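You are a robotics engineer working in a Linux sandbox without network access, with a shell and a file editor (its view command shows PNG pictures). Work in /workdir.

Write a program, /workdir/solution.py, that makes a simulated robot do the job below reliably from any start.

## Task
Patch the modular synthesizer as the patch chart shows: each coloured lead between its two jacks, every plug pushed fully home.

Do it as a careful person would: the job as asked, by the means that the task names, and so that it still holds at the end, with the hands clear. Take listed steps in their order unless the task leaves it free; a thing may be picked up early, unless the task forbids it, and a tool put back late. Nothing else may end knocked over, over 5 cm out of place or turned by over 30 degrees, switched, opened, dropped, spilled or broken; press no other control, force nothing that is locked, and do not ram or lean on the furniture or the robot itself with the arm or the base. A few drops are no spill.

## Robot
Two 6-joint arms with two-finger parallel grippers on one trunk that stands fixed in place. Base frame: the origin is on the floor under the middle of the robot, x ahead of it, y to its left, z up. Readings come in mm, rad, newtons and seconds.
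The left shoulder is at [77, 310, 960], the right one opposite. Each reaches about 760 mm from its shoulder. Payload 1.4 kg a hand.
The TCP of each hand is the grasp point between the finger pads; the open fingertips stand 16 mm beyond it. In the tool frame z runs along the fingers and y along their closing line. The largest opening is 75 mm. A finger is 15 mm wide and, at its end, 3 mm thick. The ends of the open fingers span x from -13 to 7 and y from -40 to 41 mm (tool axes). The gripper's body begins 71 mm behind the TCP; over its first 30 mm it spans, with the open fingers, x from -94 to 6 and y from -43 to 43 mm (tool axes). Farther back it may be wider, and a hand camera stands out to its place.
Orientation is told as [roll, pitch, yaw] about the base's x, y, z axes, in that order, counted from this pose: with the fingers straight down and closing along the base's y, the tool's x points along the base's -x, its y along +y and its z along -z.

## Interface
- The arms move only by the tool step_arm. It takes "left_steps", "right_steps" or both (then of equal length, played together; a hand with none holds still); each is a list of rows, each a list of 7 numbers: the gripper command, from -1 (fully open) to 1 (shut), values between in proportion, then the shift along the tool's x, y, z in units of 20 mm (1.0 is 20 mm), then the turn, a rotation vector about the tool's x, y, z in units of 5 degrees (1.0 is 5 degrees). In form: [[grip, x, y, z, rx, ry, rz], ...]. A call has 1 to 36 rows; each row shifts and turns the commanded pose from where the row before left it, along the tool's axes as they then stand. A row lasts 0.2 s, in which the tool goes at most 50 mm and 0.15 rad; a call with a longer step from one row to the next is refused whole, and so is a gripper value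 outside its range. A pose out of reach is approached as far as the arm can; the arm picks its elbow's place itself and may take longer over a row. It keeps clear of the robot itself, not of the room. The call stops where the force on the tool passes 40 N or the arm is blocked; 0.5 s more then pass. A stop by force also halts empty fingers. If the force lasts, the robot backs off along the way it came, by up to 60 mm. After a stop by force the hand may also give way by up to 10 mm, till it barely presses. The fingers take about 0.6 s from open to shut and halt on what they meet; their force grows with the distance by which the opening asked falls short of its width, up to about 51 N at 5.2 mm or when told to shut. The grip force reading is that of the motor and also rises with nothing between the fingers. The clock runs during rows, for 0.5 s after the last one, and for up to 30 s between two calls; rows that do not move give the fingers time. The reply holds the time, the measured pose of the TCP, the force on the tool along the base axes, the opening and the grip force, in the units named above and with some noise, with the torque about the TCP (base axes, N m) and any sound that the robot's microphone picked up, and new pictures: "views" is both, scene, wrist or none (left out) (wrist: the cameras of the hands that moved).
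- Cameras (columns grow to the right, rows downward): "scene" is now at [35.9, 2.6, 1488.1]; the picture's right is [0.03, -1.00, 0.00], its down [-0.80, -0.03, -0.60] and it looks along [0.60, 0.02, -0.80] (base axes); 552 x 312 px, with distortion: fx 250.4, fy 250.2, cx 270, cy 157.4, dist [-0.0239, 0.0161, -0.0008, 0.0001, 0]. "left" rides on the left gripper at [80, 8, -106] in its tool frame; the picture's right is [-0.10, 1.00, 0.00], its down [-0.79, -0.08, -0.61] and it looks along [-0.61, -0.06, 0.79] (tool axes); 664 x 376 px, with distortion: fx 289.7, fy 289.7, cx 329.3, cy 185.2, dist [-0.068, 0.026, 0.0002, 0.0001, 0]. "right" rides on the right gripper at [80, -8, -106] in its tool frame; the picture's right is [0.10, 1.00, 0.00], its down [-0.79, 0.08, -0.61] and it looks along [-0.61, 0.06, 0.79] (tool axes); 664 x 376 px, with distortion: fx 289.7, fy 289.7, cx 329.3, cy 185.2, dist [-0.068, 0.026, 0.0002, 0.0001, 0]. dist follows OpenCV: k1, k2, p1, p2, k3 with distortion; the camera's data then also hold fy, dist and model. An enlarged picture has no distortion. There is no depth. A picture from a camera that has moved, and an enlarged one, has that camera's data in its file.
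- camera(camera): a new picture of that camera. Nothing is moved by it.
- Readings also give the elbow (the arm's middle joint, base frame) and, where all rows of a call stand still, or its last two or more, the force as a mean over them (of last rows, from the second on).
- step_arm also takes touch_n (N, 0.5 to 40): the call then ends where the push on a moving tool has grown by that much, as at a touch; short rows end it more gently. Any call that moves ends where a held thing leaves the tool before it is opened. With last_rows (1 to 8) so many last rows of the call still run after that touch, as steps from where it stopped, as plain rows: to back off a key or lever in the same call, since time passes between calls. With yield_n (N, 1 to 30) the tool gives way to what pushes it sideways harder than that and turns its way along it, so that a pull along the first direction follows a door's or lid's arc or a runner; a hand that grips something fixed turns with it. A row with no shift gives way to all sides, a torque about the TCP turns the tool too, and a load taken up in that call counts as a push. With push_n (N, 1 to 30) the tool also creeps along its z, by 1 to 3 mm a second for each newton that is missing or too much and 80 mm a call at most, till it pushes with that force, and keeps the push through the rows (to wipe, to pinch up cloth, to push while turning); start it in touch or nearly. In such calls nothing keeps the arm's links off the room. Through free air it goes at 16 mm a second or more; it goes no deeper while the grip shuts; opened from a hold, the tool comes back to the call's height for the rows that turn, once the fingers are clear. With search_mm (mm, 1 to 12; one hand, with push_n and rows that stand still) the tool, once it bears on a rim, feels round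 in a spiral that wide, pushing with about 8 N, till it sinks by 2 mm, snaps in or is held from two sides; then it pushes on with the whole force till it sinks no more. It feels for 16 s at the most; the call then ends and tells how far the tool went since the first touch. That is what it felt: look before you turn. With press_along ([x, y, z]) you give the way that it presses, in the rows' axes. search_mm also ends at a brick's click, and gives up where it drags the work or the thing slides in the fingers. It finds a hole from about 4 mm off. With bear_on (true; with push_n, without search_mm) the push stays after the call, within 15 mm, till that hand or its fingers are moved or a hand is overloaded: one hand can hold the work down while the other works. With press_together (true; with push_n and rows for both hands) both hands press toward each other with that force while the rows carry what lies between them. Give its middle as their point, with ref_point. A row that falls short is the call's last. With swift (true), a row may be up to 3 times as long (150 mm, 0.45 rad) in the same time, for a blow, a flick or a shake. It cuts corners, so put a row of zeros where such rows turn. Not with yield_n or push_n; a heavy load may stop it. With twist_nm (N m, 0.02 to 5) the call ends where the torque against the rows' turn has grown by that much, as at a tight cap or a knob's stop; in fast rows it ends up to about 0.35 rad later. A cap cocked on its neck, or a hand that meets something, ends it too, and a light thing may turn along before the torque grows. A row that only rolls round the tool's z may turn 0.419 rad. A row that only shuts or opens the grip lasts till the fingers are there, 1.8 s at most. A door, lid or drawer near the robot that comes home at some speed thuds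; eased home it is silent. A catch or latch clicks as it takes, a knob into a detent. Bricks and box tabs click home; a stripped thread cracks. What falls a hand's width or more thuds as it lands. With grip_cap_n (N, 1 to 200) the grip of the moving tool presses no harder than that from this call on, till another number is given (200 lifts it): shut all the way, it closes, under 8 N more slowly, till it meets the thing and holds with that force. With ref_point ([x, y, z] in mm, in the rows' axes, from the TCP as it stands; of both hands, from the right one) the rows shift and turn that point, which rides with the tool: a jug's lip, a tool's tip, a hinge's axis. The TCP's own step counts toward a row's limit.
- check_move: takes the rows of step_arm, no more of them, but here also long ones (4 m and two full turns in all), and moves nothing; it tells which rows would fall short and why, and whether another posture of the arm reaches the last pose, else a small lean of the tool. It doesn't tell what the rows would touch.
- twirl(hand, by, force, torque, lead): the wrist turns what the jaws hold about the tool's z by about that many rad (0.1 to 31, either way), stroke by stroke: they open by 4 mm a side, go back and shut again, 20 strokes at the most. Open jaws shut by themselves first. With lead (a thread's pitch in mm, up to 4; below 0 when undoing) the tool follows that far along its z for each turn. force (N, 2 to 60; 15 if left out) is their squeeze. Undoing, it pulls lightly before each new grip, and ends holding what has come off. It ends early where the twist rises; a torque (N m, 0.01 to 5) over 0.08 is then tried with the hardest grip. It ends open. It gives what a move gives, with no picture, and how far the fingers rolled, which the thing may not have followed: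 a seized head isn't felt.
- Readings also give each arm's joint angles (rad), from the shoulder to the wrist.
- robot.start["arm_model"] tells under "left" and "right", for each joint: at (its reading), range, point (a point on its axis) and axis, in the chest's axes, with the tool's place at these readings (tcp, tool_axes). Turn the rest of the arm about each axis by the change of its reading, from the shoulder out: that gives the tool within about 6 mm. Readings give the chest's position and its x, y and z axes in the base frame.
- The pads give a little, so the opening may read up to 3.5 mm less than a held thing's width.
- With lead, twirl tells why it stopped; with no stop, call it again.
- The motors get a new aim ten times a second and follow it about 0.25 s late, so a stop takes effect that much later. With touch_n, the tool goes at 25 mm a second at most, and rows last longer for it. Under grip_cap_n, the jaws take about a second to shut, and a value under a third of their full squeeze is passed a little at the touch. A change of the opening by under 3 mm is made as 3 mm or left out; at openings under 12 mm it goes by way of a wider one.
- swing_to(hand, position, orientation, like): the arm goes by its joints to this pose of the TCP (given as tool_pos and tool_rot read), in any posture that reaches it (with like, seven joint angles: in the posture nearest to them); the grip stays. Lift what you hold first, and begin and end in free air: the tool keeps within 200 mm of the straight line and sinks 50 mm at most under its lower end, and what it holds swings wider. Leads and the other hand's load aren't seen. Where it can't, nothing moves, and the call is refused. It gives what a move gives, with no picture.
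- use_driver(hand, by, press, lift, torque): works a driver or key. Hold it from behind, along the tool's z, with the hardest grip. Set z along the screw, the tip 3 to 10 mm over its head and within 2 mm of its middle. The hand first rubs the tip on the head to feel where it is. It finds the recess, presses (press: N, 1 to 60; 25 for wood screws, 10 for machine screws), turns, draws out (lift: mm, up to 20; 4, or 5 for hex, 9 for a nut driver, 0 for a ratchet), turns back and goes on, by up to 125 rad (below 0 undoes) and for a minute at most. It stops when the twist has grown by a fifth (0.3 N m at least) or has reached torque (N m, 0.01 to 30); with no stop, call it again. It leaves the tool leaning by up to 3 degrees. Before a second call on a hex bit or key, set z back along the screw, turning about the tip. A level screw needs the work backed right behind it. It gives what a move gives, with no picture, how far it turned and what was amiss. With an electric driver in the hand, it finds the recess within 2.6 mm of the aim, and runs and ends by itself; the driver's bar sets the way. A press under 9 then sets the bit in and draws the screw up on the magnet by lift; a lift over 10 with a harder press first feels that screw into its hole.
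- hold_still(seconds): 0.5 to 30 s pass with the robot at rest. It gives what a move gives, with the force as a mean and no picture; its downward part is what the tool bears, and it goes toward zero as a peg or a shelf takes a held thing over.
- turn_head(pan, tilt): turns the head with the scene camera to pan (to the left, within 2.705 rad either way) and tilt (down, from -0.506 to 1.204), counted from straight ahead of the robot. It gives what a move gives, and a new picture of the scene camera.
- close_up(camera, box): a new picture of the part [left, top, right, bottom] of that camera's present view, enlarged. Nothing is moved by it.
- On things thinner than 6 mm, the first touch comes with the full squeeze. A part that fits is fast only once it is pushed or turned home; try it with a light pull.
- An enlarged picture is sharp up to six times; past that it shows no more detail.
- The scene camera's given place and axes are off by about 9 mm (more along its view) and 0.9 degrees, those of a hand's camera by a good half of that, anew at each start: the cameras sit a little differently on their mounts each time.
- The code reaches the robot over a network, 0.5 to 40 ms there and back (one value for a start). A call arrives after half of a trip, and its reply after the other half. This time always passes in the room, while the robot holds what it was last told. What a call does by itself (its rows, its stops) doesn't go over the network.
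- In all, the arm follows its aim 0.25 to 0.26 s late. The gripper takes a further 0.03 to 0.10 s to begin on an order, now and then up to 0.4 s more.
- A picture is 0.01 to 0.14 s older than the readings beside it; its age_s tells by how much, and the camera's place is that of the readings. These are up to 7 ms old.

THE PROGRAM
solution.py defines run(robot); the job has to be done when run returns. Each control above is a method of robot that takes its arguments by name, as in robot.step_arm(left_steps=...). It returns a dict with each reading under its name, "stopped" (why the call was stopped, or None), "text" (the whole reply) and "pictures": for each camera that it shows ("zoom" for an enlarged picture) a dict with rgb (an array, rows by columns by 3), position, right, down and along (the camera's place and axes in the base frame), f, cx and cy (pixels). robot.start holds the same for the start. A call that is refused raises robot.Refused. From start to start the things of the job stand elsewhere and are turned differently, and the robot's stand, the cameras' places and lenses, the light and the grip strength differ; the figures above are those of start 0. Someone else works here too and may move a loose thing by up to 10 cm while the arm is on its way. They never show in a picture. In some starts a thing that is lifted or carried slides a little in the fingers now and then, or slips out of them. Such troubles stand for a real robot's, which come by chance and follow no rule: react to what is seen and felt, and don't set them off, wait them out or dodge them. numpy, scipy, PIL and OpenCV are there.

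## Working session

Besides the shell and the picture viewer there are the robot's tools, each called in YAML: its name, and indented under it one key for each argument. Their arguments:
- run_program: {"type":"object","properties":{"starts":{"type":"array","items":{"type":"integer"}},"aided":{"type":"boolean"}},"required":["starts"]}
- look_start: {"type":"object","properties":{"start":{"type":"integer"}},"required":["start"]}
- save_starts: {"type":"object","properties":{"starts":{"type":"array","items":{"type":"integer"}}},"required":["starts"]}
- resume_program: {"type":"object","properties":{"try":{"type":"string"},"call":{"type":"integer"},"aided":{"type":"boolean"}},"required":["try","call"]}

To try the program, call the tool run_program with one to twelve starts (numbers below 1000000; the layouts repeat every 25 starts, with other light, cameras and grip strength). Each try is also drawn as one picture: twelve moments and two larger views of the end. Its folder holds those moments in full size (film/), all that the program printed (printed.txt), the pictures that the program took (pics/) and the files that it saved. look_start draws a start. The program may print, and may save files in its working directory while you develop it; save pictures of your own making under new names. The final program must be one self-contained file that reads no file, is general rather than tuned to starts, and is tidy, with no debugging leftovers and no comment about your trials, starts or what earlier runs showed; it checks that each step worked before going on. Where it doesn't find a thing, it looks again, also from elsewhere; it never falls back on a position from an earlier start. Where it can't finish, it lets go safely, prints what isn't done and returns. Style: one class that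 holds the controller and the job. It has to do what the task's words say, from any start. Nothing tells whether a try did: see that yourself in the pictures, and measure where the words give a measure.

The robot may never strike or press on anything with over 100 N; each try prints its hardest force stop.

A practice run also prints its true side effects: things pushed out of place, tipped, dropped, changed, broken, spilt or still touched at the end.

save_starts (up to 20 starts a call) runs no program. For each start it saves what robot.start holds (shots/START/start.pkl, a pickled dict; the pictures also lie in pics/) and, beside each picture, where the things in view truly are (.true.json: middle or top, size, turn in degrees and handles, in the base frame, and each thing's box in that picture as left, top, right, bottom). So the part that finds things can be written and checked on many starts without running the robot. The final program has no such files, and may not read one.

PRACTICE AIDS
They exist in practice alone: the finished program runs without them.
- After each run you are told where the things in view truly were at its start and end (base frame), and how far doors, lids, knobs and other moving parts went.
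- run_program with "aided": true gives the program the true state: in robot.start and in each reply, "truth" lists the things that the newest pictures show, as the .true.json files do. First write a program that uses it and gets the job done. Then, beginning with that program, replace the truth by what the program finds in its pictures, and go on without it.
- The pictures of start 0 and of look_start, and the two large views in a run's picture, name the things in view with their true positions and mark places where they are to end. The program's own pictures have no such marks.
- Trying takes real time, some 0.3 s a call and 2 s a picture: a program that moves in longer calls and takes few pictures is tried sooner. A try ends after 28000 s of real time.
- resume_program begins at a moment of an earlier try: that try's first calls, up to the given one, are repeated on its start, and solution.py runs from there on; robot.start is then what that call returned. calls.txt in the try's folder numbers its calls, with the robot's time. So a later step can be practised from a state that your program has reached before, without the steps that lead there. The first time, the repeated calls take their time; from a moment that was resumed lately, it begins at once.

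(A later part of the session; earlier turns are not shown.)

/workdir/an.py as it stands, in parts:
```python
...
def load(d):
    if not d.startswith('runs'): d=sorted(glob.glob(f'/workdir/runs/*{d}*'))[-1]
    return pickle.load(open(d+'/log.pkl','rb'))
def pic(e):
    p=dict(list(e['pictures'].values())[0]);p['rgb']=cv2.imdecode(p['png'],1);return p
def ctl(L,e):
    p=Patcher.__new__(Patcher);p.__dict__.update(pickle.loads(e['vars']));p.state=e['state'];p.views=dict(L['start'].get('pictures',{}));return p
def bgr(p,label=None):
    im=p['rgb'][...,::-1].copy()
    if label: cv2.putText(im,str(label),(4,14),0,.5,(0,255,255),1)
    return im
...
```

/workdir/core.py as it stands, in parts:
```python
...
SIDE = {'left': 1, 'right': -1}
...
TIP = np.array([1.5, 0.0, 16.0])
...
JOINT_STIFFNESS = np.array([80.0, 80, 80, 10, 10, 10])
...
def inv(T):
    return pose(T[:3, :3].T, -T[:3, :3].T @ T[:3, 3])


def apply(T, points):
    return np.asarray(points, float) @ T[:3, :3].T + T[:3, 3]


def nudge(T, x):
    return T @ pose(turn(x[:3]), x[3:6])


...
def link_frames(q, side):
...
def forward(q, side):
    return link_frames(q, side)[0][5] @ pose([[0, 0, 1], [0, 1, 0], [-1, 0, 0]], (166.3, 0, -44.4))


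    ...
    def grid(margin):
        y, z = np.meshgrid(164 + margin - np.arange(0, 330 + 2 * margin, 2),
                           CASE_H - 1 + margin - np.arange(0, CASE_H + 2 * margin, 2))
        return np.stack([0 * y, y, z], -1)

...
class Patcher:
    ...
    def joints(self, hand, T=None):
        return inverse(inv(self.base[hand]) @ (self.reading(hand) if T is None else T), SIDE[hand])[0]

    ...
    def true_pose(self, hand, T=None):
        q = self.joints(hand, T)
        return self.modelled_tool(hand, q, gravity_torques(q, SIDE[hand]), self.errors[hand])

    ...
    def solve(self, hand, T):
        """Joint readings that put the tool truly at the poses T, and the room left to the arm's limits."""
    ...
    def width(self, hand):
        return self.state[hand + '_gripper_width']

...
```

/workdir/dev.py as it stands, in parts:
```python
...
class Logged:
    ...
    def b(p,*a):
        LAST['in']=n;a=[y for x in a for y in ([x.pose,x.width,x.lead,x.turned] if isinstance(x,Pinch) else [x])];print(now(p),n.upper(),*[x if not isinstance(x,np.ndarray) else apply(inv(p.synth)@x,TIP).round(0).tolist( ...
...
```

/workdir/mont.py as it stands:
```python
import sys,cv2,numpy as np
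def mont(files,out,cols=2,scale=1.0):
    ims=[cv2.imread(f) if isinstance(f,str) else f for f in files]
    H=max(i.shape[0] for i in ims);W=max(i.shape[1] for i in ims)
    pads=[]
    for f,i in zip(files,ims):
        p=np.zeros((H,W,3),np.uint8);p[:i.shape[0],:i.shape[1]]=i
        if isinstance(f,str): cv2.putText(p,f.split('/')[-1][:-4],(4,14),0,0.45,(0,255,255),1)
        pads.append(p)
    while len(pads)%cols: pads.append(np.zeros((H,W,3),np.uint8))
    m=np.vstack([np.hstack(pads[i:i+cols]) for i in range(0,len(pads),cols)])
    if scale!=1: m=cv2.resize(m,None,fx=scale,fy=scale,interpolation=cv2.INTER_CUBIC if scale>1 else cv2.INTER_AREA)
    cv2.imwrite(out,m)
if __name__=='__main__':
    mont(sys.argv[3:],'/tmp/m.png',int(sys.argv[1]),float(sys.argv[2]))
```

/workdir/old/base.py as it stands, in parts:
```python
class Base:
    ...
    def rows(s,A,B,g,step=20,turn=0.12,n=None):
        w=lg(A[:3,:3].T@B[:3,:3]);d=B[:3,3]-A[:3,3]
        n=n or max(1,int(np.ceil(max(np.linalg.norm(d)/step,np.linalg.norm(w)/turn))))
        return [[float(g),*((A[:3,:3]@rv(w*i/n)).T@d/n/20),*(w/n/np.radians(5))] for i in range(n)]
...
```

```bash
cd /workdir && cat > arms.py <<'E'
from scipy.spatial import cKDTree
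def dense(w):
    P=[]
    for s in range(0,72,6):
        f=np.interp(s,[0,20,30,45,60,70],[-4,-18,-25,-37,-52,-72])
        for x in np.linspace(f,7,5):
            for y in (1,-1): P+=[(x,y*(w/2+3+.33*s),16-s)]
    P+=[(x,y,z) for x in np.linspace(-94,6,8) for y in np.linspace(-43,43,7) for z in (-62,-80,-101)]
    P+=[(-44+35*np.cos(a),35*np.sin(a),z) for a in np.arange(12)*np.pi/6 for z in range(-210,-100,15)]
    P+=[(x,0,-120) for x in (10,35,60)]
    P+=[(88+x,y,-117+z) for x,z in ((19,0),(-19,0),(0,19),(0,-19)) for y in (-22,22)]
    return np.array(P,float)
sph=np.random.default_rng(0).normal(size=(40,3));sph/=np.linalg.norm(sph,axis=1)[:,None]
def body(p,h,q,w):
    fr,_=link_frames(q,SIDE[h]);o=[p.base[h]@f for f in fr]
    pts=[apply(p.base[h]@forward(q,SIDE[h]),dense(w))]
    for a,b in((2,3),(3,4)):
        for t in np.linspace(0,1,6): pts.append(o[a][:3,3]*(1-t)+o[b][:3,3]*t+42*sph)
    return np.concatenate(pts)
def gap(p,q): return cKDTree(body(p,'left',q['left'],6)).query(body(p,'right',q['right'],6))[0].min()
K=JOINT_STIFFNESS
def jac(h,q):
    fr,ax=link_frames(q,SIDE[h]);at=apply(forward(q,SIDE[h]),TIP)
    return np.array([np.r_[np.cross(a,at-f[:3,3])/1000,a] for f,a in zip(fr,ax)]).T
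E
cat > /tmp/s.py <<'E'
exec(open('/workdir/an.py').read());exec(open('arms.py').read())
for d in sorted(glob.glob('runs/017*')):
    L=load(d);print(d)
    for i,e in enumerate(L['log']):
        if e['name']=='step_arm' and 'left_steps' in e['kw'] and 'right_steps' in e['kw'] and e['n']>55 and e['tag']=='play' and len(e['kw']['left_steps'])>11:
            p=ctl(L,L['log'][i-1]);p.__dict__.update(pickle.loads(e['vars']))
            T=dict(p.command);q0={h:p.joints(h) for h in SIDE};gs=[];best={h:(0,) for h in SIDE}
            if abs(apply(inv(p.synth)@p.true_pose('left'),TIP)[2])>80 or max(p.grip.values())<1 or min(p.grip.values())<1: continue
            for rl,rr in zip(e['kw']['left_steps'],e['kw']['right_steps']):
                for h,r in (('left',rl),('right',rr)):
                    T[h]=nudge(T[h],np.r_[np.radians(5)*np.array(r[4:]),20*np.array(r[1:4])])
                    dq=p.joints(h,T[h])-q0[h];W=np.linalg.solve(jac(h,q0[h]).T,K*dq)
                    if np.linalg.norm(W[:3])>best[h][0]: best[h]=(np.linalg.norm(W[:3]),W,dq,apply(inv(p.synth)@p.true_pose(h,T[h]),TIP))
                gs.append(gap(p,{h:p.joints(h,T[h]) for h in SIDE}))
            p2=ctl(L,e)
            print(e['n'],len(gs),'gap',gap(p,q0).round(),np.round(gs[:9]),'dt',round(e['state']['time']-p.state['time'],1),e['stopped'] and e['stopped'][:30],'snap' in e['text'])
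            for h in SIDE: print('    ',h[0],'W',best[h][1].round(1),'dq',best[h][2],'after',apply(inv(p.synth)@p2.true_pose(h),TIP).round(1),e['state'][h+'_ft_force'],'cond',np.linalg.svd(np.linalg.inv(jac(h,q0[h]).T)[:3])[1][0].round(1))
E
python3 /tmp/s.py
```

```text
runs/017_start0
60 15 gap 31.0 [11.  5. 11. 12. 30. 17. 17. 17. 17.] dt 3.6 None False
     l W [22.4 -1.4 -2.6  0.3 -0.1  0.1] dq [-0.06 -0.02 -0.08 -0.29  0.15 -0.01] after [-20.   83.8  30.8] [-1.6, -0.2, 2.8] cond 6.0
     r W [ -7.4   0.7 -19.3   0.3  -0.   -0. ] dq [0.03 0.13 0.1  0.29 0.03 0.03] after [26.5 26.5 74.2] [-2.3, -0.8, 3.2] cond 8.1
61 15 gap 31.0 [11.  7.  9. 28. 24. 12. 12. 12. 12.] dt 3.5 None False
     l W [24.8 -2.  -1.   0.3  0.1  0.4] dq [-0.07 -0.04 -0.09 -0.34  0.17  0.  ] after [-6.7 86.2 33.7] [8.1, -1.9, -6.0] cond 6.0
     r W [ -4.1   2.5 -20.7  -0.8   1.2   0.7] dq [0.04 0.15 0.11 0.37 0.05 0.04] after [ 4.9 20.  51.7] [-9.0, -3.3, -0.8] cond 8.0
73 15 gap 29.0 [ 8.  5. 10. 16. 28. 18. 18. 18. 18.] dt 3.6 None True
     l W [21.1 -5.  -1.1  0.6  0.2  0.6] dq [-0.05 -0.03 -0.09 -0.31  0.13  0.01] after [-14.9  81.1  29.8] [4.8, -1.8, -3.1] cond 5.8
     r W [ -2.    2.1 -19.   -0.2   1.2   0.8] dq [0.03 0.13 0.09 0.3  0.   0.02] after [25.4 30.5 74.5] [1.7, 1.2, 2.8] cond 8.1
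runs/017_start10
75 15 gap 28.0 [17.  6.  5.  6. 21. 15. 15. 15. 15.] dt 3.8 None False
     l W [ -6.1  -1.3 -20.   -0.3   0.1  -0.1] dq [0.03 0.13 0.1  0.32 0.01 0.04] after [ 25.9 -27.2  73.7] [-5.9, 3.4, 0.3] cond 7.4
     r W [19.7 -0.2 -2.3  0.1 -0.7  0.2] dq [-0.06 -0.02 -0.06 -0.25  0.15 -0.01] after [-20.4 -83.5  30.3] [0.0, 0.7, 0.5] cond 6.2
76 15 gap 29.0 [16.  7.  5. 17.  8.  3.  3.  3.  3.] dt 3.5 None False
     l W [-13.    1.  -23.4  -0.9  -1.1   0.7] dq [0.04 0.15 0.13 0.38 0.02 0.05] after [ -6.9 -18.5  44. ] [-1.0, -0.8, -1.2] cond 7.5
     r W [24.1  1.5  0.8 -0.3  0.4 -0.3] dq [-0.08 -0.03 -0.08 -0.27  0.16 -0.  ] after [-15.6 -83.4  30.7] [7.6, 1.2, 0.0] cond 6.2
77 17 gap 10.0 [17.  7.  4. 12. 15.  7.  8.  8.  8.] dt 4.0 None False
     l W [-16.    3.6 -21.1  -1.2  -1.9   1. ] dq [0.03 0.13 0.12 0.3  0.05 0.02] after [ -2.3 -21.3  48.3] [-3.2, 1.5, 0.4] cond 7.4
     r W [23.3 -0.9  3.1  0.   0.1 -0. ] dq [-0.08 -0.05 -0.08 -0.31  0.19  0.  ] after [-13.  -84.   31.1] [6.8, 2.5, -0.6] cond 6.2
78 19 gap 11.0 [17.  7.  4.  6. 20.  7. 12. 22. 22.] dt 4.4 None False
     l W [-12.9   2.7 -23.1  -0.7  -0.9   0.3] dq [0.03 0.14 0.13 0.37 0.05 0.02] after [  3.2 -20.1  49.8] [-3.8, 2.9, -0.6] cond 7.4
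     r W [24.6 -1.1  4.3  0.1  0.1 -0.2] dq [-0.09 -0.05 -0.09 -0.35  0.21  0.02] after [ -6.5 -85.9  32.2] [7.5, -2.5, -2.5] cond 6.1
runs/017_start21
61 15 gap 30.0 [ 9.  5.  5. 26. 27. 19. 19. 19. 19.] dt 3.6 None False
     l W [ -9.   -0.6 -18.3  -0.3  -0.3   0.2] dq [ 0.05  0.14  0.1   0.34 -0.04  0.04] after [ 24.5 -24.8  72.8] [-4.3, 4.2, 1.5] cond 11.0
     r W [20.8  0.9  0.  -0.1  0.2 -0.1] dq [-0.02 -0.04 -0.1  -0.35  0.06  0.  ] after [-18.5 -81.3  29.1] [0.8, 0.1, -0.5] cond 7.6
62 15 gap 27.0 [ 6.  4. 14. 26. 36. 44. 44. 44. 44.] dt 3.5 None False
     l W [-10.3  -0.6 -21.7  -0.3  -0.3   0.1] dq [ 0.06  0.17  0.12  0.4  -0.05  0.04] after [ 24.8 -26.3  73.2] [6.4, -4.3, 1.6] cond 11.0
     r W [22.9 -0.1  4.   0.   0.7 -0. ] dq [-0.03 -0.06 -0.12 -0.4   0.07  0.  ] after [-17.1 -81.4  29.5] [1.4, -1.5, -0.3] cond 7.5
63 17 gap 26.0 [ 7.  6. 12. 26. 32. 61. 79. 79. 79.] dt 2.0 stopped in row 8 (left hand):  False
     l W [ -4.8  -6.2 -23.3   1.5   1.2  -0.7] dq [ 0.07  0.19  0.13  0.49 -0.05  0.05] after [-64.    8.    1.3] [0.4, 3.9, 5.9] cond 10.9
     r W [24.7 -0.1  3.5  0.   0.1  0. ] dq [-0.03 -0.07 -0.13 -0.48  0.08 -0.  ] after [-10.  -83.   32.3] [-0.7, -1.2, 1.5] cond 7.5
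73 15 gap 25.0 [12.  2.  8. 18. 25. 18. 18. 18. 18.] dt 3.6 None True
     l W [-20.9  11.6 -20.9  -4.1  -3.    1.4] dq [ 0.04  0.13  0.12  0.28 -0.07  0.04] after [ 23.7 -24.4  71.9] [-10.5, 10.0, 1.3] cond 12.1
     r W [25.4  3.6 -3.3 -0.5  0.6 -0.3] dq [-0.02 -0.03 -0.11 -0.34  0.04 -0.01] after [-13.4 -81.2  28.6] [0.2, -1.7, 2.2] cond 7.3
runs/017_start6
65 15 gap 40.0 [29. 18. 14. 23. 20. 14. 14. 14. 14.] dt 3.7 None False
     l W [20.   0.6  3.3  0.   0.8 -0.1] dq [-0.04 -0.04 -0.09 -0.27  0.09 -0.  ] after [-22.6  81.3  28.6] [2.9, -1.5, -3.4] cond 8.2
     r W [ -0.    6.1 -17.9  -1.2   1.5   0.9] dq [ 0.04  0.14  0.09  0.33 -0.02  0.03] after [25.2 26.4 74.5] [9.1, 4.0, 1.3] cond 9.5
66 15 gap 38.0 [29. 18. 16. 30. 21. 18. 18. 18. 18.] dt 3.6 None False
     l W [22.3  2.3  2.9 -0.2  0.3 -0.4] dq [-0.05 -0.05 -0.1  -0.34  0.1  -0.01] after [-22.2  82.5  28.4] [1.7, -0.6, 0.2] cond 8.1
     r W [  3.2   9.1 -20.6  -2.2   2.5   1.6] dq [ 0.05  0.17  0.1   0.4  -0.03  0.04] after [-14.1  14.8  33.7] [-9.7, -4.3, -1.6] cond 9.5
67 17 gap 22.0 [29. 17. 14. 34. 18. 22. 35. 35. 35.] dt 3.9 None False
     l W [26.1  1.5  4.6 -0.1  0.7 -0.2] dq [-0.05 -0.05 -0.12 -0.38  0.12 -0.  ] after [-16.3  81.3  31.2] [5.7, -1.8, -3.5] cond 8.1
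     r W [ -0.3   4.9 -18.7  -1.4   1.6   1.1] dq [0.04 0.14 0.09 0.3  0.02 0.01] after [-11.7  17.1  33.7] [-7.7, -3.7, -1.8] cond 9.3
68 19 gap 19.0 [30. 17. 11. 26. 19. 19. 41. 51. 51.] dt 1.5 stopped in row 5 (right hand): False
     l W [24.4  2.9  6.  -0.3  0.2 -0.3] dq [-0.06 -0.06 -0.12 -0.43  0.13  0.  ] after [-16.   83.7  31.1] [0.2, -0.6, -0.8] cond 8.0
     r W [-26.5 -13.1 -22.    3.8  -4.   -2.4] dq [0.04 0.14 0.14 0.3  0.01 0.02] after [-36.3  -0.1   7.5] [1.9, 1.2, 0.2] cond 9.6
```

```bash
cd /workdir && cat > /tmp/g.py <<'E'
exec(open('/workdir/an.py').read())
ims=[]
for d in sorted(glob.glob('runs/017*')):
    L=load(d);es=[e for e in L['log'] if 'pictures' in e]
    z=[e for e in es if e['tag']=='survey' and e['name']=='close_up']
    ims+=[bgr(pic(z[-2]),d),bgr(pic(z[-1]),z[-1]['n'])]
mont(ims,'/tmp/m.png',2,1.2)
E
python3 /tmp/g.py
```

```text
(no output)
```

View /tmp/m.png

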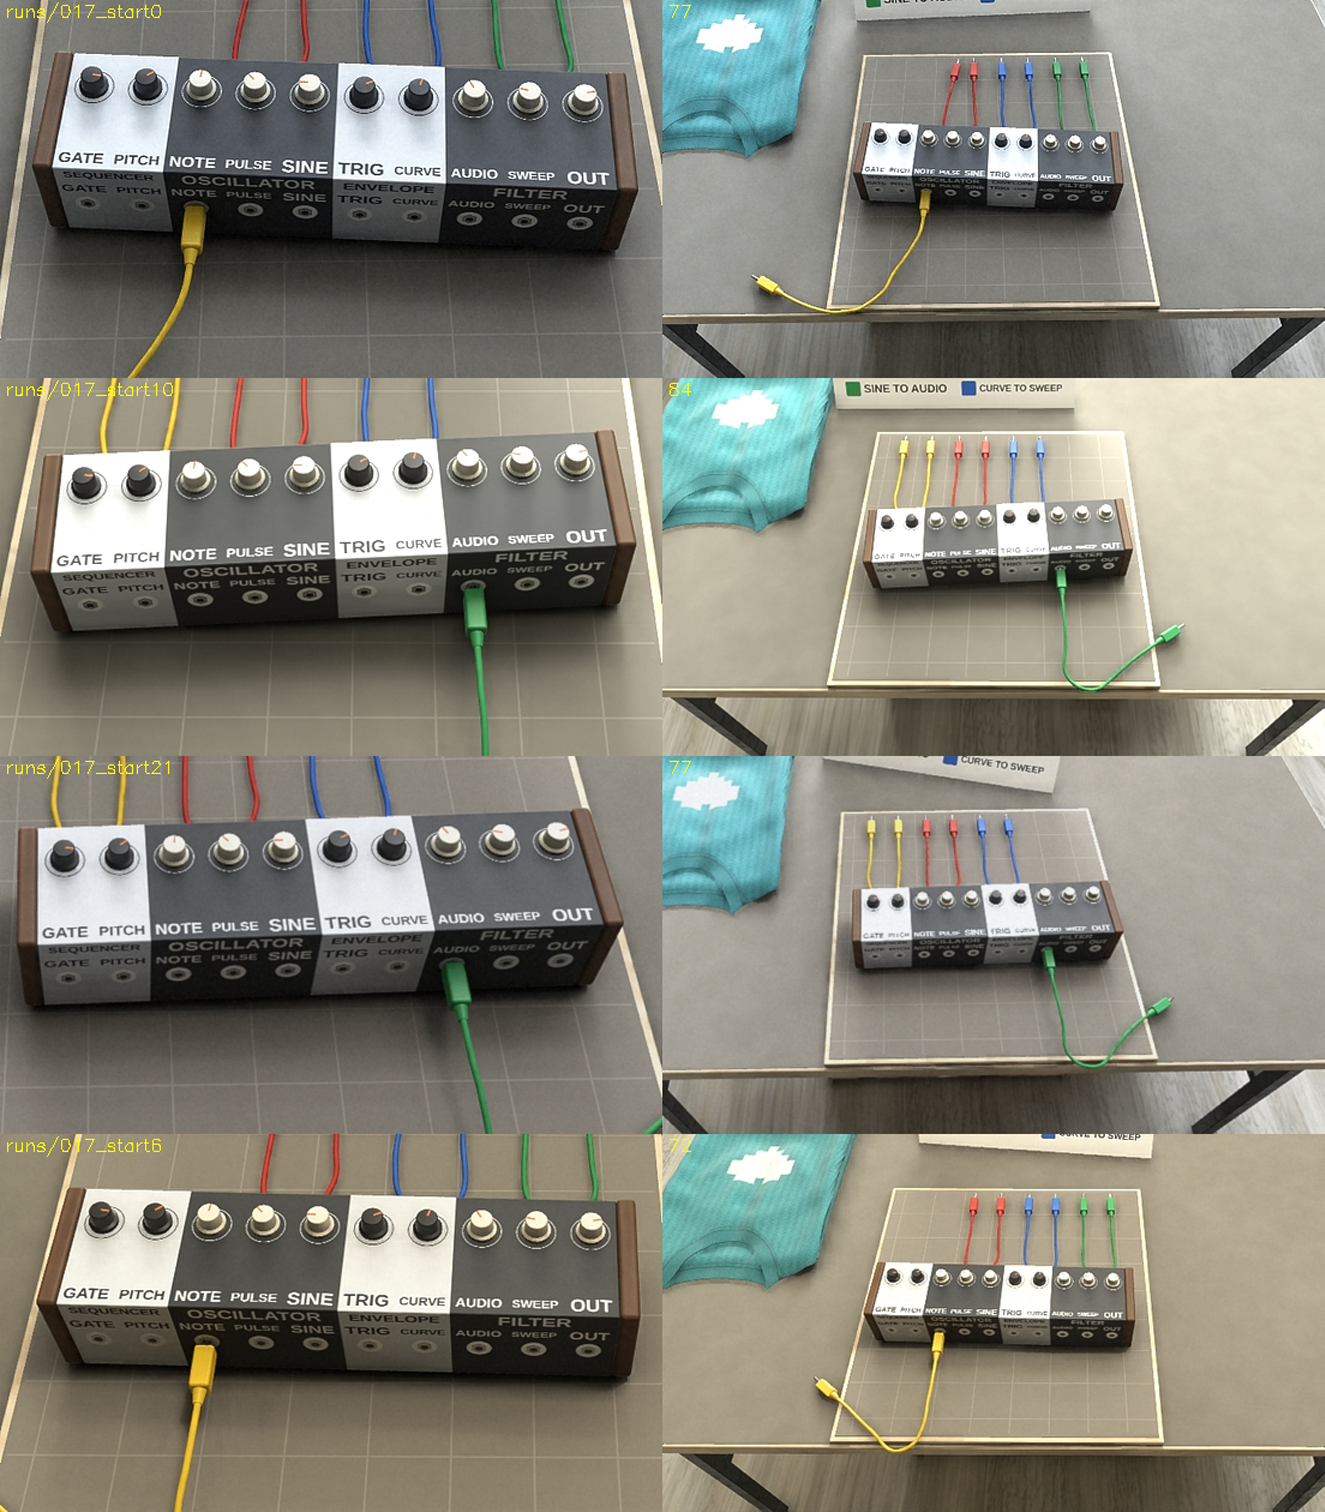

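```bash
cd /workdir && cat > /tmp/j.py <<'E'
exec(open('/workdir/an.py').read())
import matplotlib;matplotlib.use('Agg');import matplotlib.pyplot as plt
fig,ax=plt.subplots(4,6,figsize=(18,10))
for k,d in enumerate(sorted(glob.glob('runs/017*'))):
    L=load(d);log=L['log'];rows=[]
    for i,e in enumerate(log[:-1]):
        if e['name']=='step_arm' and 41<=e['n']<=66 and len([1 for h in SIDE if h+'_steps' in e['kw']])==1:
            h=[h for h in SIDE if h+'_steps' in e['kw']][0]
            a=ctl(L,log[i-1]);a.command=pickle.loads(e['vars'])['command'];b=ctl(L,e);b.command=pickle.loads(log[i+1]['vars'])['command']
            if abs(b.width(h)-11)>1: continue
            dc=(b.joints(h,b.command[h])-a.joints(h,a.command[h]))*1e3;da=(b.joints(h)-a.joints(h))*1e3;lag=(b.joints(h,b.command[h])-b.joints(h))*1e3
            print(d[-7:],e['n'],len(e['kw'][h+'_steps']),'dc',dc.round(0),'da',da.round(0),'lag',lag.round(1),'x',apply(inv(b.synth)@b.true_pose(h),TIP).round(1))
            rows.append((dc,da,lag))
    R=np.array(rows)
    for j in range(6): ax[k,j].plot(np.clip(R[:,1,j],-25,25),R[:,2,j],'o');ax[k,j].grid()
E
sed -i '/matplotlib\|fig,ax\|ax\[k/d' /tmp/j.py; python3 /tmp/j.py
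```

```text
_start0 43 1 dc [  2.  16.  -8. -25.  15.  -4.] da [ -1.  22.  -2. -25.  10.  -2.] lag [  6.5  -0.2  -1.6 -15.2   4.8   0.7] x [-43.2  84.6  24.2]
_start0 44 1 dc [ -6.   9. -37.  26.  -2.  -5.] da [ -2.   5. -32.  10.  -2.  -2.] lag [ 2.5  4.1 -7.5  0.8  4.5 -2.8] x [-35.7  79.1  29.8]
_start0 47 1 dc [-13.   4.   1.  -9.  -5. -10.] da [ -8.   3.  -1.  -2.   1. -11.] lag [-2.3  4.9 -5.8 -5.9 -0.7 -2.1] x [-33.5  82.4  28.8]
_start0 48 1 dc [ -7.   9. -13.   2.  -3.  -7.] da [-7.  6. -7. -3. -1. -7.] lag [ -1.9   7.5 -11.8  -1.5  -2.6  -1.4] x [-30.1  83.8  28.2]
_start0 49 1 dc [ 1.  2. -5.  3.  1.  1.] da [ 0.  3. -3.  1.  0.  0.] lag [ -0.9   7.2 -13.1   0.4  -2.2  -0.4] x [-29.6  83.3  28. ]
_start0 50 1 dc [ -4.   8. -15.   6.  -2.  -4.] da [ -4.   7. -16.  10.  -2.  -5.] lag [ -1.5   7.5 -12.2  -3.5  -2.4   0.1] x [-26.7  83.1  28.4]
_start0 51 9 dc [ 12. -18.  31.  -9.   5.  12.] da [  6.  -3.  22. -51.  20.  12.] lag [  5.   -7.2  -2.7  38.3 -17.1   0.1] x [-22.8  80.9  28.5]
_start0 52 1 dc [ -5.   7.   3. -38.  17.  -0.] da [ 0.  2.  2. -4.  6.  2.] lag [-0.4 -1.6 -1.5  4.3 -5.8 -1.7] x [-22.3  81.4  28. ]
_start0 59 1 dc [0. 0. 0. 0. 0. 0.] da [-1.  0. -3.  4. -3. -1.] lag [-1.3  8.6 -3.8 -7.5  2.5 -5.1] x [-22.1  82.6  30.9]
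start10 43 1 dc [-29.  38. -74.  83. -45.  -1.] da [-24.  41. -67.  81. -40.   1.] lag [-4.1 -3.6  0.2  3.  -5.9  0.9] x [-43.1 -83.4  24.8]
start10 44 1 dc [-10.  10. -29.  17.  -4. -10.] da [-14.   6. -25.  10.  -6.  -8.] lag [-0.6  0.1 -3.9  9.1 -3.3 -1.2] x [-35.5 -83.2  28. ]
start10 47 1 dc [ -7.  10. -10.  -1.   3.  -1.] da [ -6.  13. -10.   1.  -1.  -4.] lag [-1.8 -2.7 -4.   6.4  0.5  1.5] x [-33.2 -84.5  25.3]
start10 48 1 dc [-3.  0. -7.  6. -1. -3.] da [ -4.  -0. -12.   8.   1.   0.] lag [-0.6 -2.   0.9  4.5 -1.5 -1.4] x [-29.9 -84.   28.2]
start10 49 1 dc [ 2. -1. 10. -8.  1.  2.] da [ 1.  1.  0. -2. -1.  1.] lag [ 0.2 -4.2 10.5 -1.2  0.3 -0.2] x [-30.  -83.3  27.8]
start10 50 1 dc [-4.  3.  2. -5. -1. -4.] da [-2.  2.  1. -2.  1. -2.] lag [-1.7 -3.4 11.3 -4.7 -1.8 -2.5] x [-29.6 -84.3  27.1]
start10 51 1 dc [ -7.   9. -14.   3.  -2.  -7.] da [-9.  7.  0. -2. -2. -7.] lag [ 0.3 -1.1 -3.2  0.  -2.  -1.8] x [-28.4 -87.9  24.2]
start10 52 9 dc [ 13. -18.  30.  -8.   5.  13.] da [  7.  -7.  17. -10.  -3.   7.] lag [  6.6 -11.5   9.7   1.5   5.3   4.1] x [-32.8 -86.9  23.2]
start10 53 2 dc [ 14. -18.  29.  -8.   5.  13.] da [ 15. -14.  32.  -7.   6.  11.] lag [  5.3 -14.9   7.1   1.    4.5   6.3] x [-42.5 -87.8  21.3]
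start10 56 1 dc [ 11.  -7. -24.  25.  12.   7.] da [ 12.  -7. -20.  26.  13.   4.] lag [  4.6 -15.5   3.4  -0.9   3.2   9.3] x [-41.7 -83.9  27.8]
start10 57 1 dc [ -7.  12. -26.  12.  -2.  -7.] da [ -6.   1. -25.   8.  -1.   0.] lag [ 3.9 -3.9  2.1  2.9  1.9  2.5] x [-34.4 -80.7  33.4]
start10 60 1 dc [-15.  14.  -1. -12.  -8.  -9.] da [-11.   5.   4. -11.  -5.  -5.] lag [-0.1  5.3 -3.1  1.9 -1.1 -0.9] x [-32.3 -83.7  30.7]
start10 61 1 dc [-3.  7. -0. -8. -1. -3.] da [-5. 10. -2. -3. -2. -4.] lag [ 1.9  1.9 -1.3 -3.3 -0.7  0. ] x [-31.5 -85.7  27.3]
start10 62 1 dc [ 2.  1. -7.  7.  1.  2.] da [ 3. -1. -3.  2.  2.  2.] lag [ 0.6  4.2 -5.3  1.8 -1.7  0.3] x [-31.2 -84.   28.6]
start10 63 1 dc [-5.  6. -9.  2. -2. -5.] da [-4.  6. -9. -0. -3. -5.] lag [-0.2  4.  -5.   3.5 -0.7  0. ] x [-28.5 -83.5  28.5]
start10 64 1 dc [-1. -1.  3. -2. -0. -1.] da [-3. -0.  2. -2. -1. -3.] lag [ 1.3  2.8 -3.5  3.7  0.1  1.4] x [-27.9 -84.5  28.3]
start10 65 1 dc [ -4.   7. -12.   4.  -2.  -4.] da [-4.  8. -9.  3. -8. -4.] lag [ 0.8  1.9 -6.7  4.5  6.4  1.2] x [-26.8 -84.   27.1]
start10 66 9 dc [ 13. -18.  30.  -8.   5.  13.] da [  3.  -1.  13. -43.  11.   5.] lag [ 10.9 -15.4  10.1  39.    0.4   9.1] x [-22.2 -80.9  26.8]
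start21 43 1 dc [ -9.  45. -69.  59. -13.  -0.] da [ -0.  45. -57.  47.   2.   7.] lag [ -3.7   6.  -14.   10.9  -7.4  -1.3] x [-42.1 -81.6  24.7]
start21 44 1 dc [ -5.  11. -30.  18.  -2.  -5.] da [ -4.  13. -34.  19.  -2.  -1.] lag [-5.4  4.7 -9.7  9.6 -8.1 -5.1] x [-34.6 -80.4  27.3]
start21 47 1 dc [ -9.  13. -20.  16.  -1.  -4.] da [-12.  12. -16.  10.  -5.  -9.] lag [ -2.4   6.  -14.3  15.9  -4.4   0. ] x [-31.6 -83.7  26.3]
start21 48 1 dc [ -0.   7. -12.   6.  -0.  -0.] da [  2.  10. -22.  19.   0.  -1.] lag [-4.5  2.6 -5.   2.6 -4.7  0.7] x [-29.2 -82.3  26.7]
start21 49 1 dc [-2.  0.  1. -1. -1. -2.] da [-5. -0. -0.  0. -2. -1.] lag [-1.3  3.  -3.7  1.1 -4.1  0.1] x [-28.6 -84.   26.9]
start21 50 1 dc [ 3.  0.  1. -1.  1.  3.] da [ 1.  0. -0. -0. -0. -1.] lag [ 0.6  3.3 -2.3 -0.2 -2.3  3.6] x [-28.7 -83.5  26.9]
start21 51 1 dc [ -1.  10. -14.   4.  -1.  -1.] da [ 1.  8. -9.  4.  2.  1.] lag [-1.5  5.  -6.7 -0.3 -4.7  1.4] x [-27.3 -83.1  26.1]
start21 52 10 dc [  7. -22.  35. -12.   3.   6.] da [ -1.  -1.  17. -52.  -2.   5.] lag [  6.2 -15.8  11.   40.2   0.8   2.7] x [-21.7 -81.   26.1]
start21 53 1 dc [ -6.  16. -11. -40.  -1.  -3.] da [ 1.  2.  0. -3.  3.  0.] lag [-0.6 -1.7 -0.3  3.3 -2.7 -0.3] x [-21.2 -81.2  25.7]
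start21 60 1 dc [0. 0. 0. 0. 0. 0.] da [ 2.  4.  1. -7. -3. -5.] lag [ 0.6  0.4 -2.4  3.6  3.4 -0.6] x [-20.4 -82.   29.1]
_start6 45 1 dc [0. 0. 0. 0. 0. 0.] da [-1. -1.  5. -9. -2. -5.] lag [ 1.4  4.6  6.  -4.5 -1.3 -0.1] x [-61.  176.2   2.7]
_start6 46 10 dc [ 301.   22. -221.  232.  110.  205.] da [ 301.   16. -220.  237.  109.  209.] lag [ 1.1 10.5  5.1 -9.4 -0.2 -3.5] x [-45.4  82.   31.9]
_start6 49 1 dc [-11.  28. -40.  33. -25. -13.] da [ -6.  34. -28.  15. -22. -11.] lag [-3.9  5.1 -7.   8.7 -3.1 -5.2] x [-44.1  79.9  26.4]
_start6 50 1 dc [-10.   5. -26.  19.  -4.  -9.] da [-11.   4. -25.  18.  -4. -10.] lag [-2.8  6.  -7.6  9.2 -3.4 -3.8] x [-38.   80.8  29.8]
_start6 53 1 dc [-12.  11. -14.   4.  -8.  -8.] da [-13.  15. -21.   8. -10.  -8.] lag [-1.8  2.2 -0.3  5.2 -1.3 -3.2] x [-32.8  81.9  29.6]
_start6 54 1 dc [-3.  3. -3. -1. -1. -3.] da [-3.  1. -1. -1. -1. -1.] lag [-2.5  4.  -2.5  5.2 -1.8 -4.9] x [-32.3  82.5  29.4]
_start6 55 1 dc [ -5.  11. -16.   4.  -2.  -5.] da [ -7.  11. -17.  10.  -5.  -6.] lag [-1.2  4.6 -1.9 -1.4  0.8 -4. ] x [-29.3  83.   29.1]
_start6 56 9 dc [ 11. -22.  31.  -7.   5.  10.] da [  4. -12.  37. -67.   4.   3.] lag [ 5.9 -4.6 -8.4 58.4  1.9  3.1] x [-27.1  81.2  29.1]
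_start6 57 1 dc [ -6.   4.   8. -58.  -2.  -3.] da [ -4.   0.   6. -13.   0.  -2.] lag [ 4.4 -0.4 -6.4 13.2 -0.2  2.2] x [-26.2  82.7  28.5]
_start6 64 1 dc [0. 0. 0. 0. 0. 0.] da [-3.  7.  1. -7.  2. -1.] lag [-2.3 -5.9 -1.4 10.6 -4.2  0. ] x [-24.2  82.3  27.8]
```

```bash
cd /workdir && cat > /tmp/f.py <<'E'
exec(open('/workdir/an.py').read())
import sys
seqs=[]
for d in sorted(glob.glob('runs/017*')+glob.glob('runs/016_start10')+sum([glob.glob(f'runs/{a}*') for a in sys.argv[1:]],[])):
    L=load(d);log=L['log']
    for h in SIDE:
        S=[]
        for i,e in enumerate(log[:-1]):
            if e['name']=='step_arm' and h+'_steps' in e['kw'] and i:
                a=ctl(L,log[i-1]);a.command=pickle.loads(e['vars'])['command'];b=ctl(L,e)
                T=a.command[h];qs=[a.joints(h,T)]
                for r in e['kw'][h+'_steps']:
                    T=nudge(T,np.r_[np.radians(5)*np.array(r[4:]),20*np.array(r[1:4])]);qs.append(a.joints(h,T))
                dq=np.diff(qs,axis=0)*1e3;da=(b.joints(h)-a.joints(h))*1e3
                t=apply(inv(b.synth)@b.true_pose(h),TIP) if b.synth is not None else np.zeros(3)
                use=len(dq)<=2 and np.abs(dq).max()>0.5 and abs(b.width(h)-11)<1 and abs(a.width(h)-11)<1 and t[2]>15 and t[0]<-27.5 and np.abs(qs[0]-a.joints(h)).max()<.025
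                S.append((dq,da,use))
        seqs.append(S)
def model(j,d,lam):
    res=[]
    for S in seqs:
        s=0
        for dq,da,use in S:
            s0=s
            for x in dq[:,j]:
                s=np.clip(s+x*lam,-d,d) if lam>0 else d*np.sign(x)+(s-d*np.sign(x))*np.exp(lam*abs(x)/max(d,.01))
            if use: res.append(da[j]-(dq[:,j].sum()-(s-s0)))
    return np.array(res)
for j in range(6):
    print(j,len(model(j,0,1)),'d0',model(j,0,1).std().round(2),sorted([(model(j,d,l).std().round(2),d,l) for d in (1,2,3,4,5,6,8,10) for l in (1,.7,.5,.3,-1,-.5,-.25)])[:5])
E
python3 /tmp/f.py | sed 's/np.float64//g'
```

```text
0 31 d0 2.78 [((1.76), 3, 0.5), ((1.79), 4, 0.7), ((1.87), 4, 0.5), ((1.88), 3, 0.7), ((1.93), 5, 0.7)]
1 31 d0 3.67 [((2.43), 10, 1), ((2.51), 8, 0.7), ((2.6), 10, -1), ((2.67), 8, 1), ((2.67), 10, 0.7)]
2 31 d0 5.62 [((3.63), 5, 1), ((3.69), 4, 0.7), ((3.69), 5, -1), ((3.69), 5, 0.7), ((3.69), 6, 1)]
3 31 d0 6.33 [((4.38), 6, 0.5), ((4.44), 5, 0.5), ((4.55), 5, 0.3), ((4.56), 6, 0.7), ((4.58), 8, 0.5)]
4 31 d0 3.55 [((2.6), 3, 0.7), ((2.64), 3, 1), ((2.65), 3, 0.5), ((2.65), 4, 1), ((2.69), 4, 0.7)]
5 31 d0 2.71 [((2.23), 2, 0.7), ((2.25), 2, -1), ((2.26), 2, -0.5), ((2.26), 2, 1), ((2.3), 3, -0.5)]
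```

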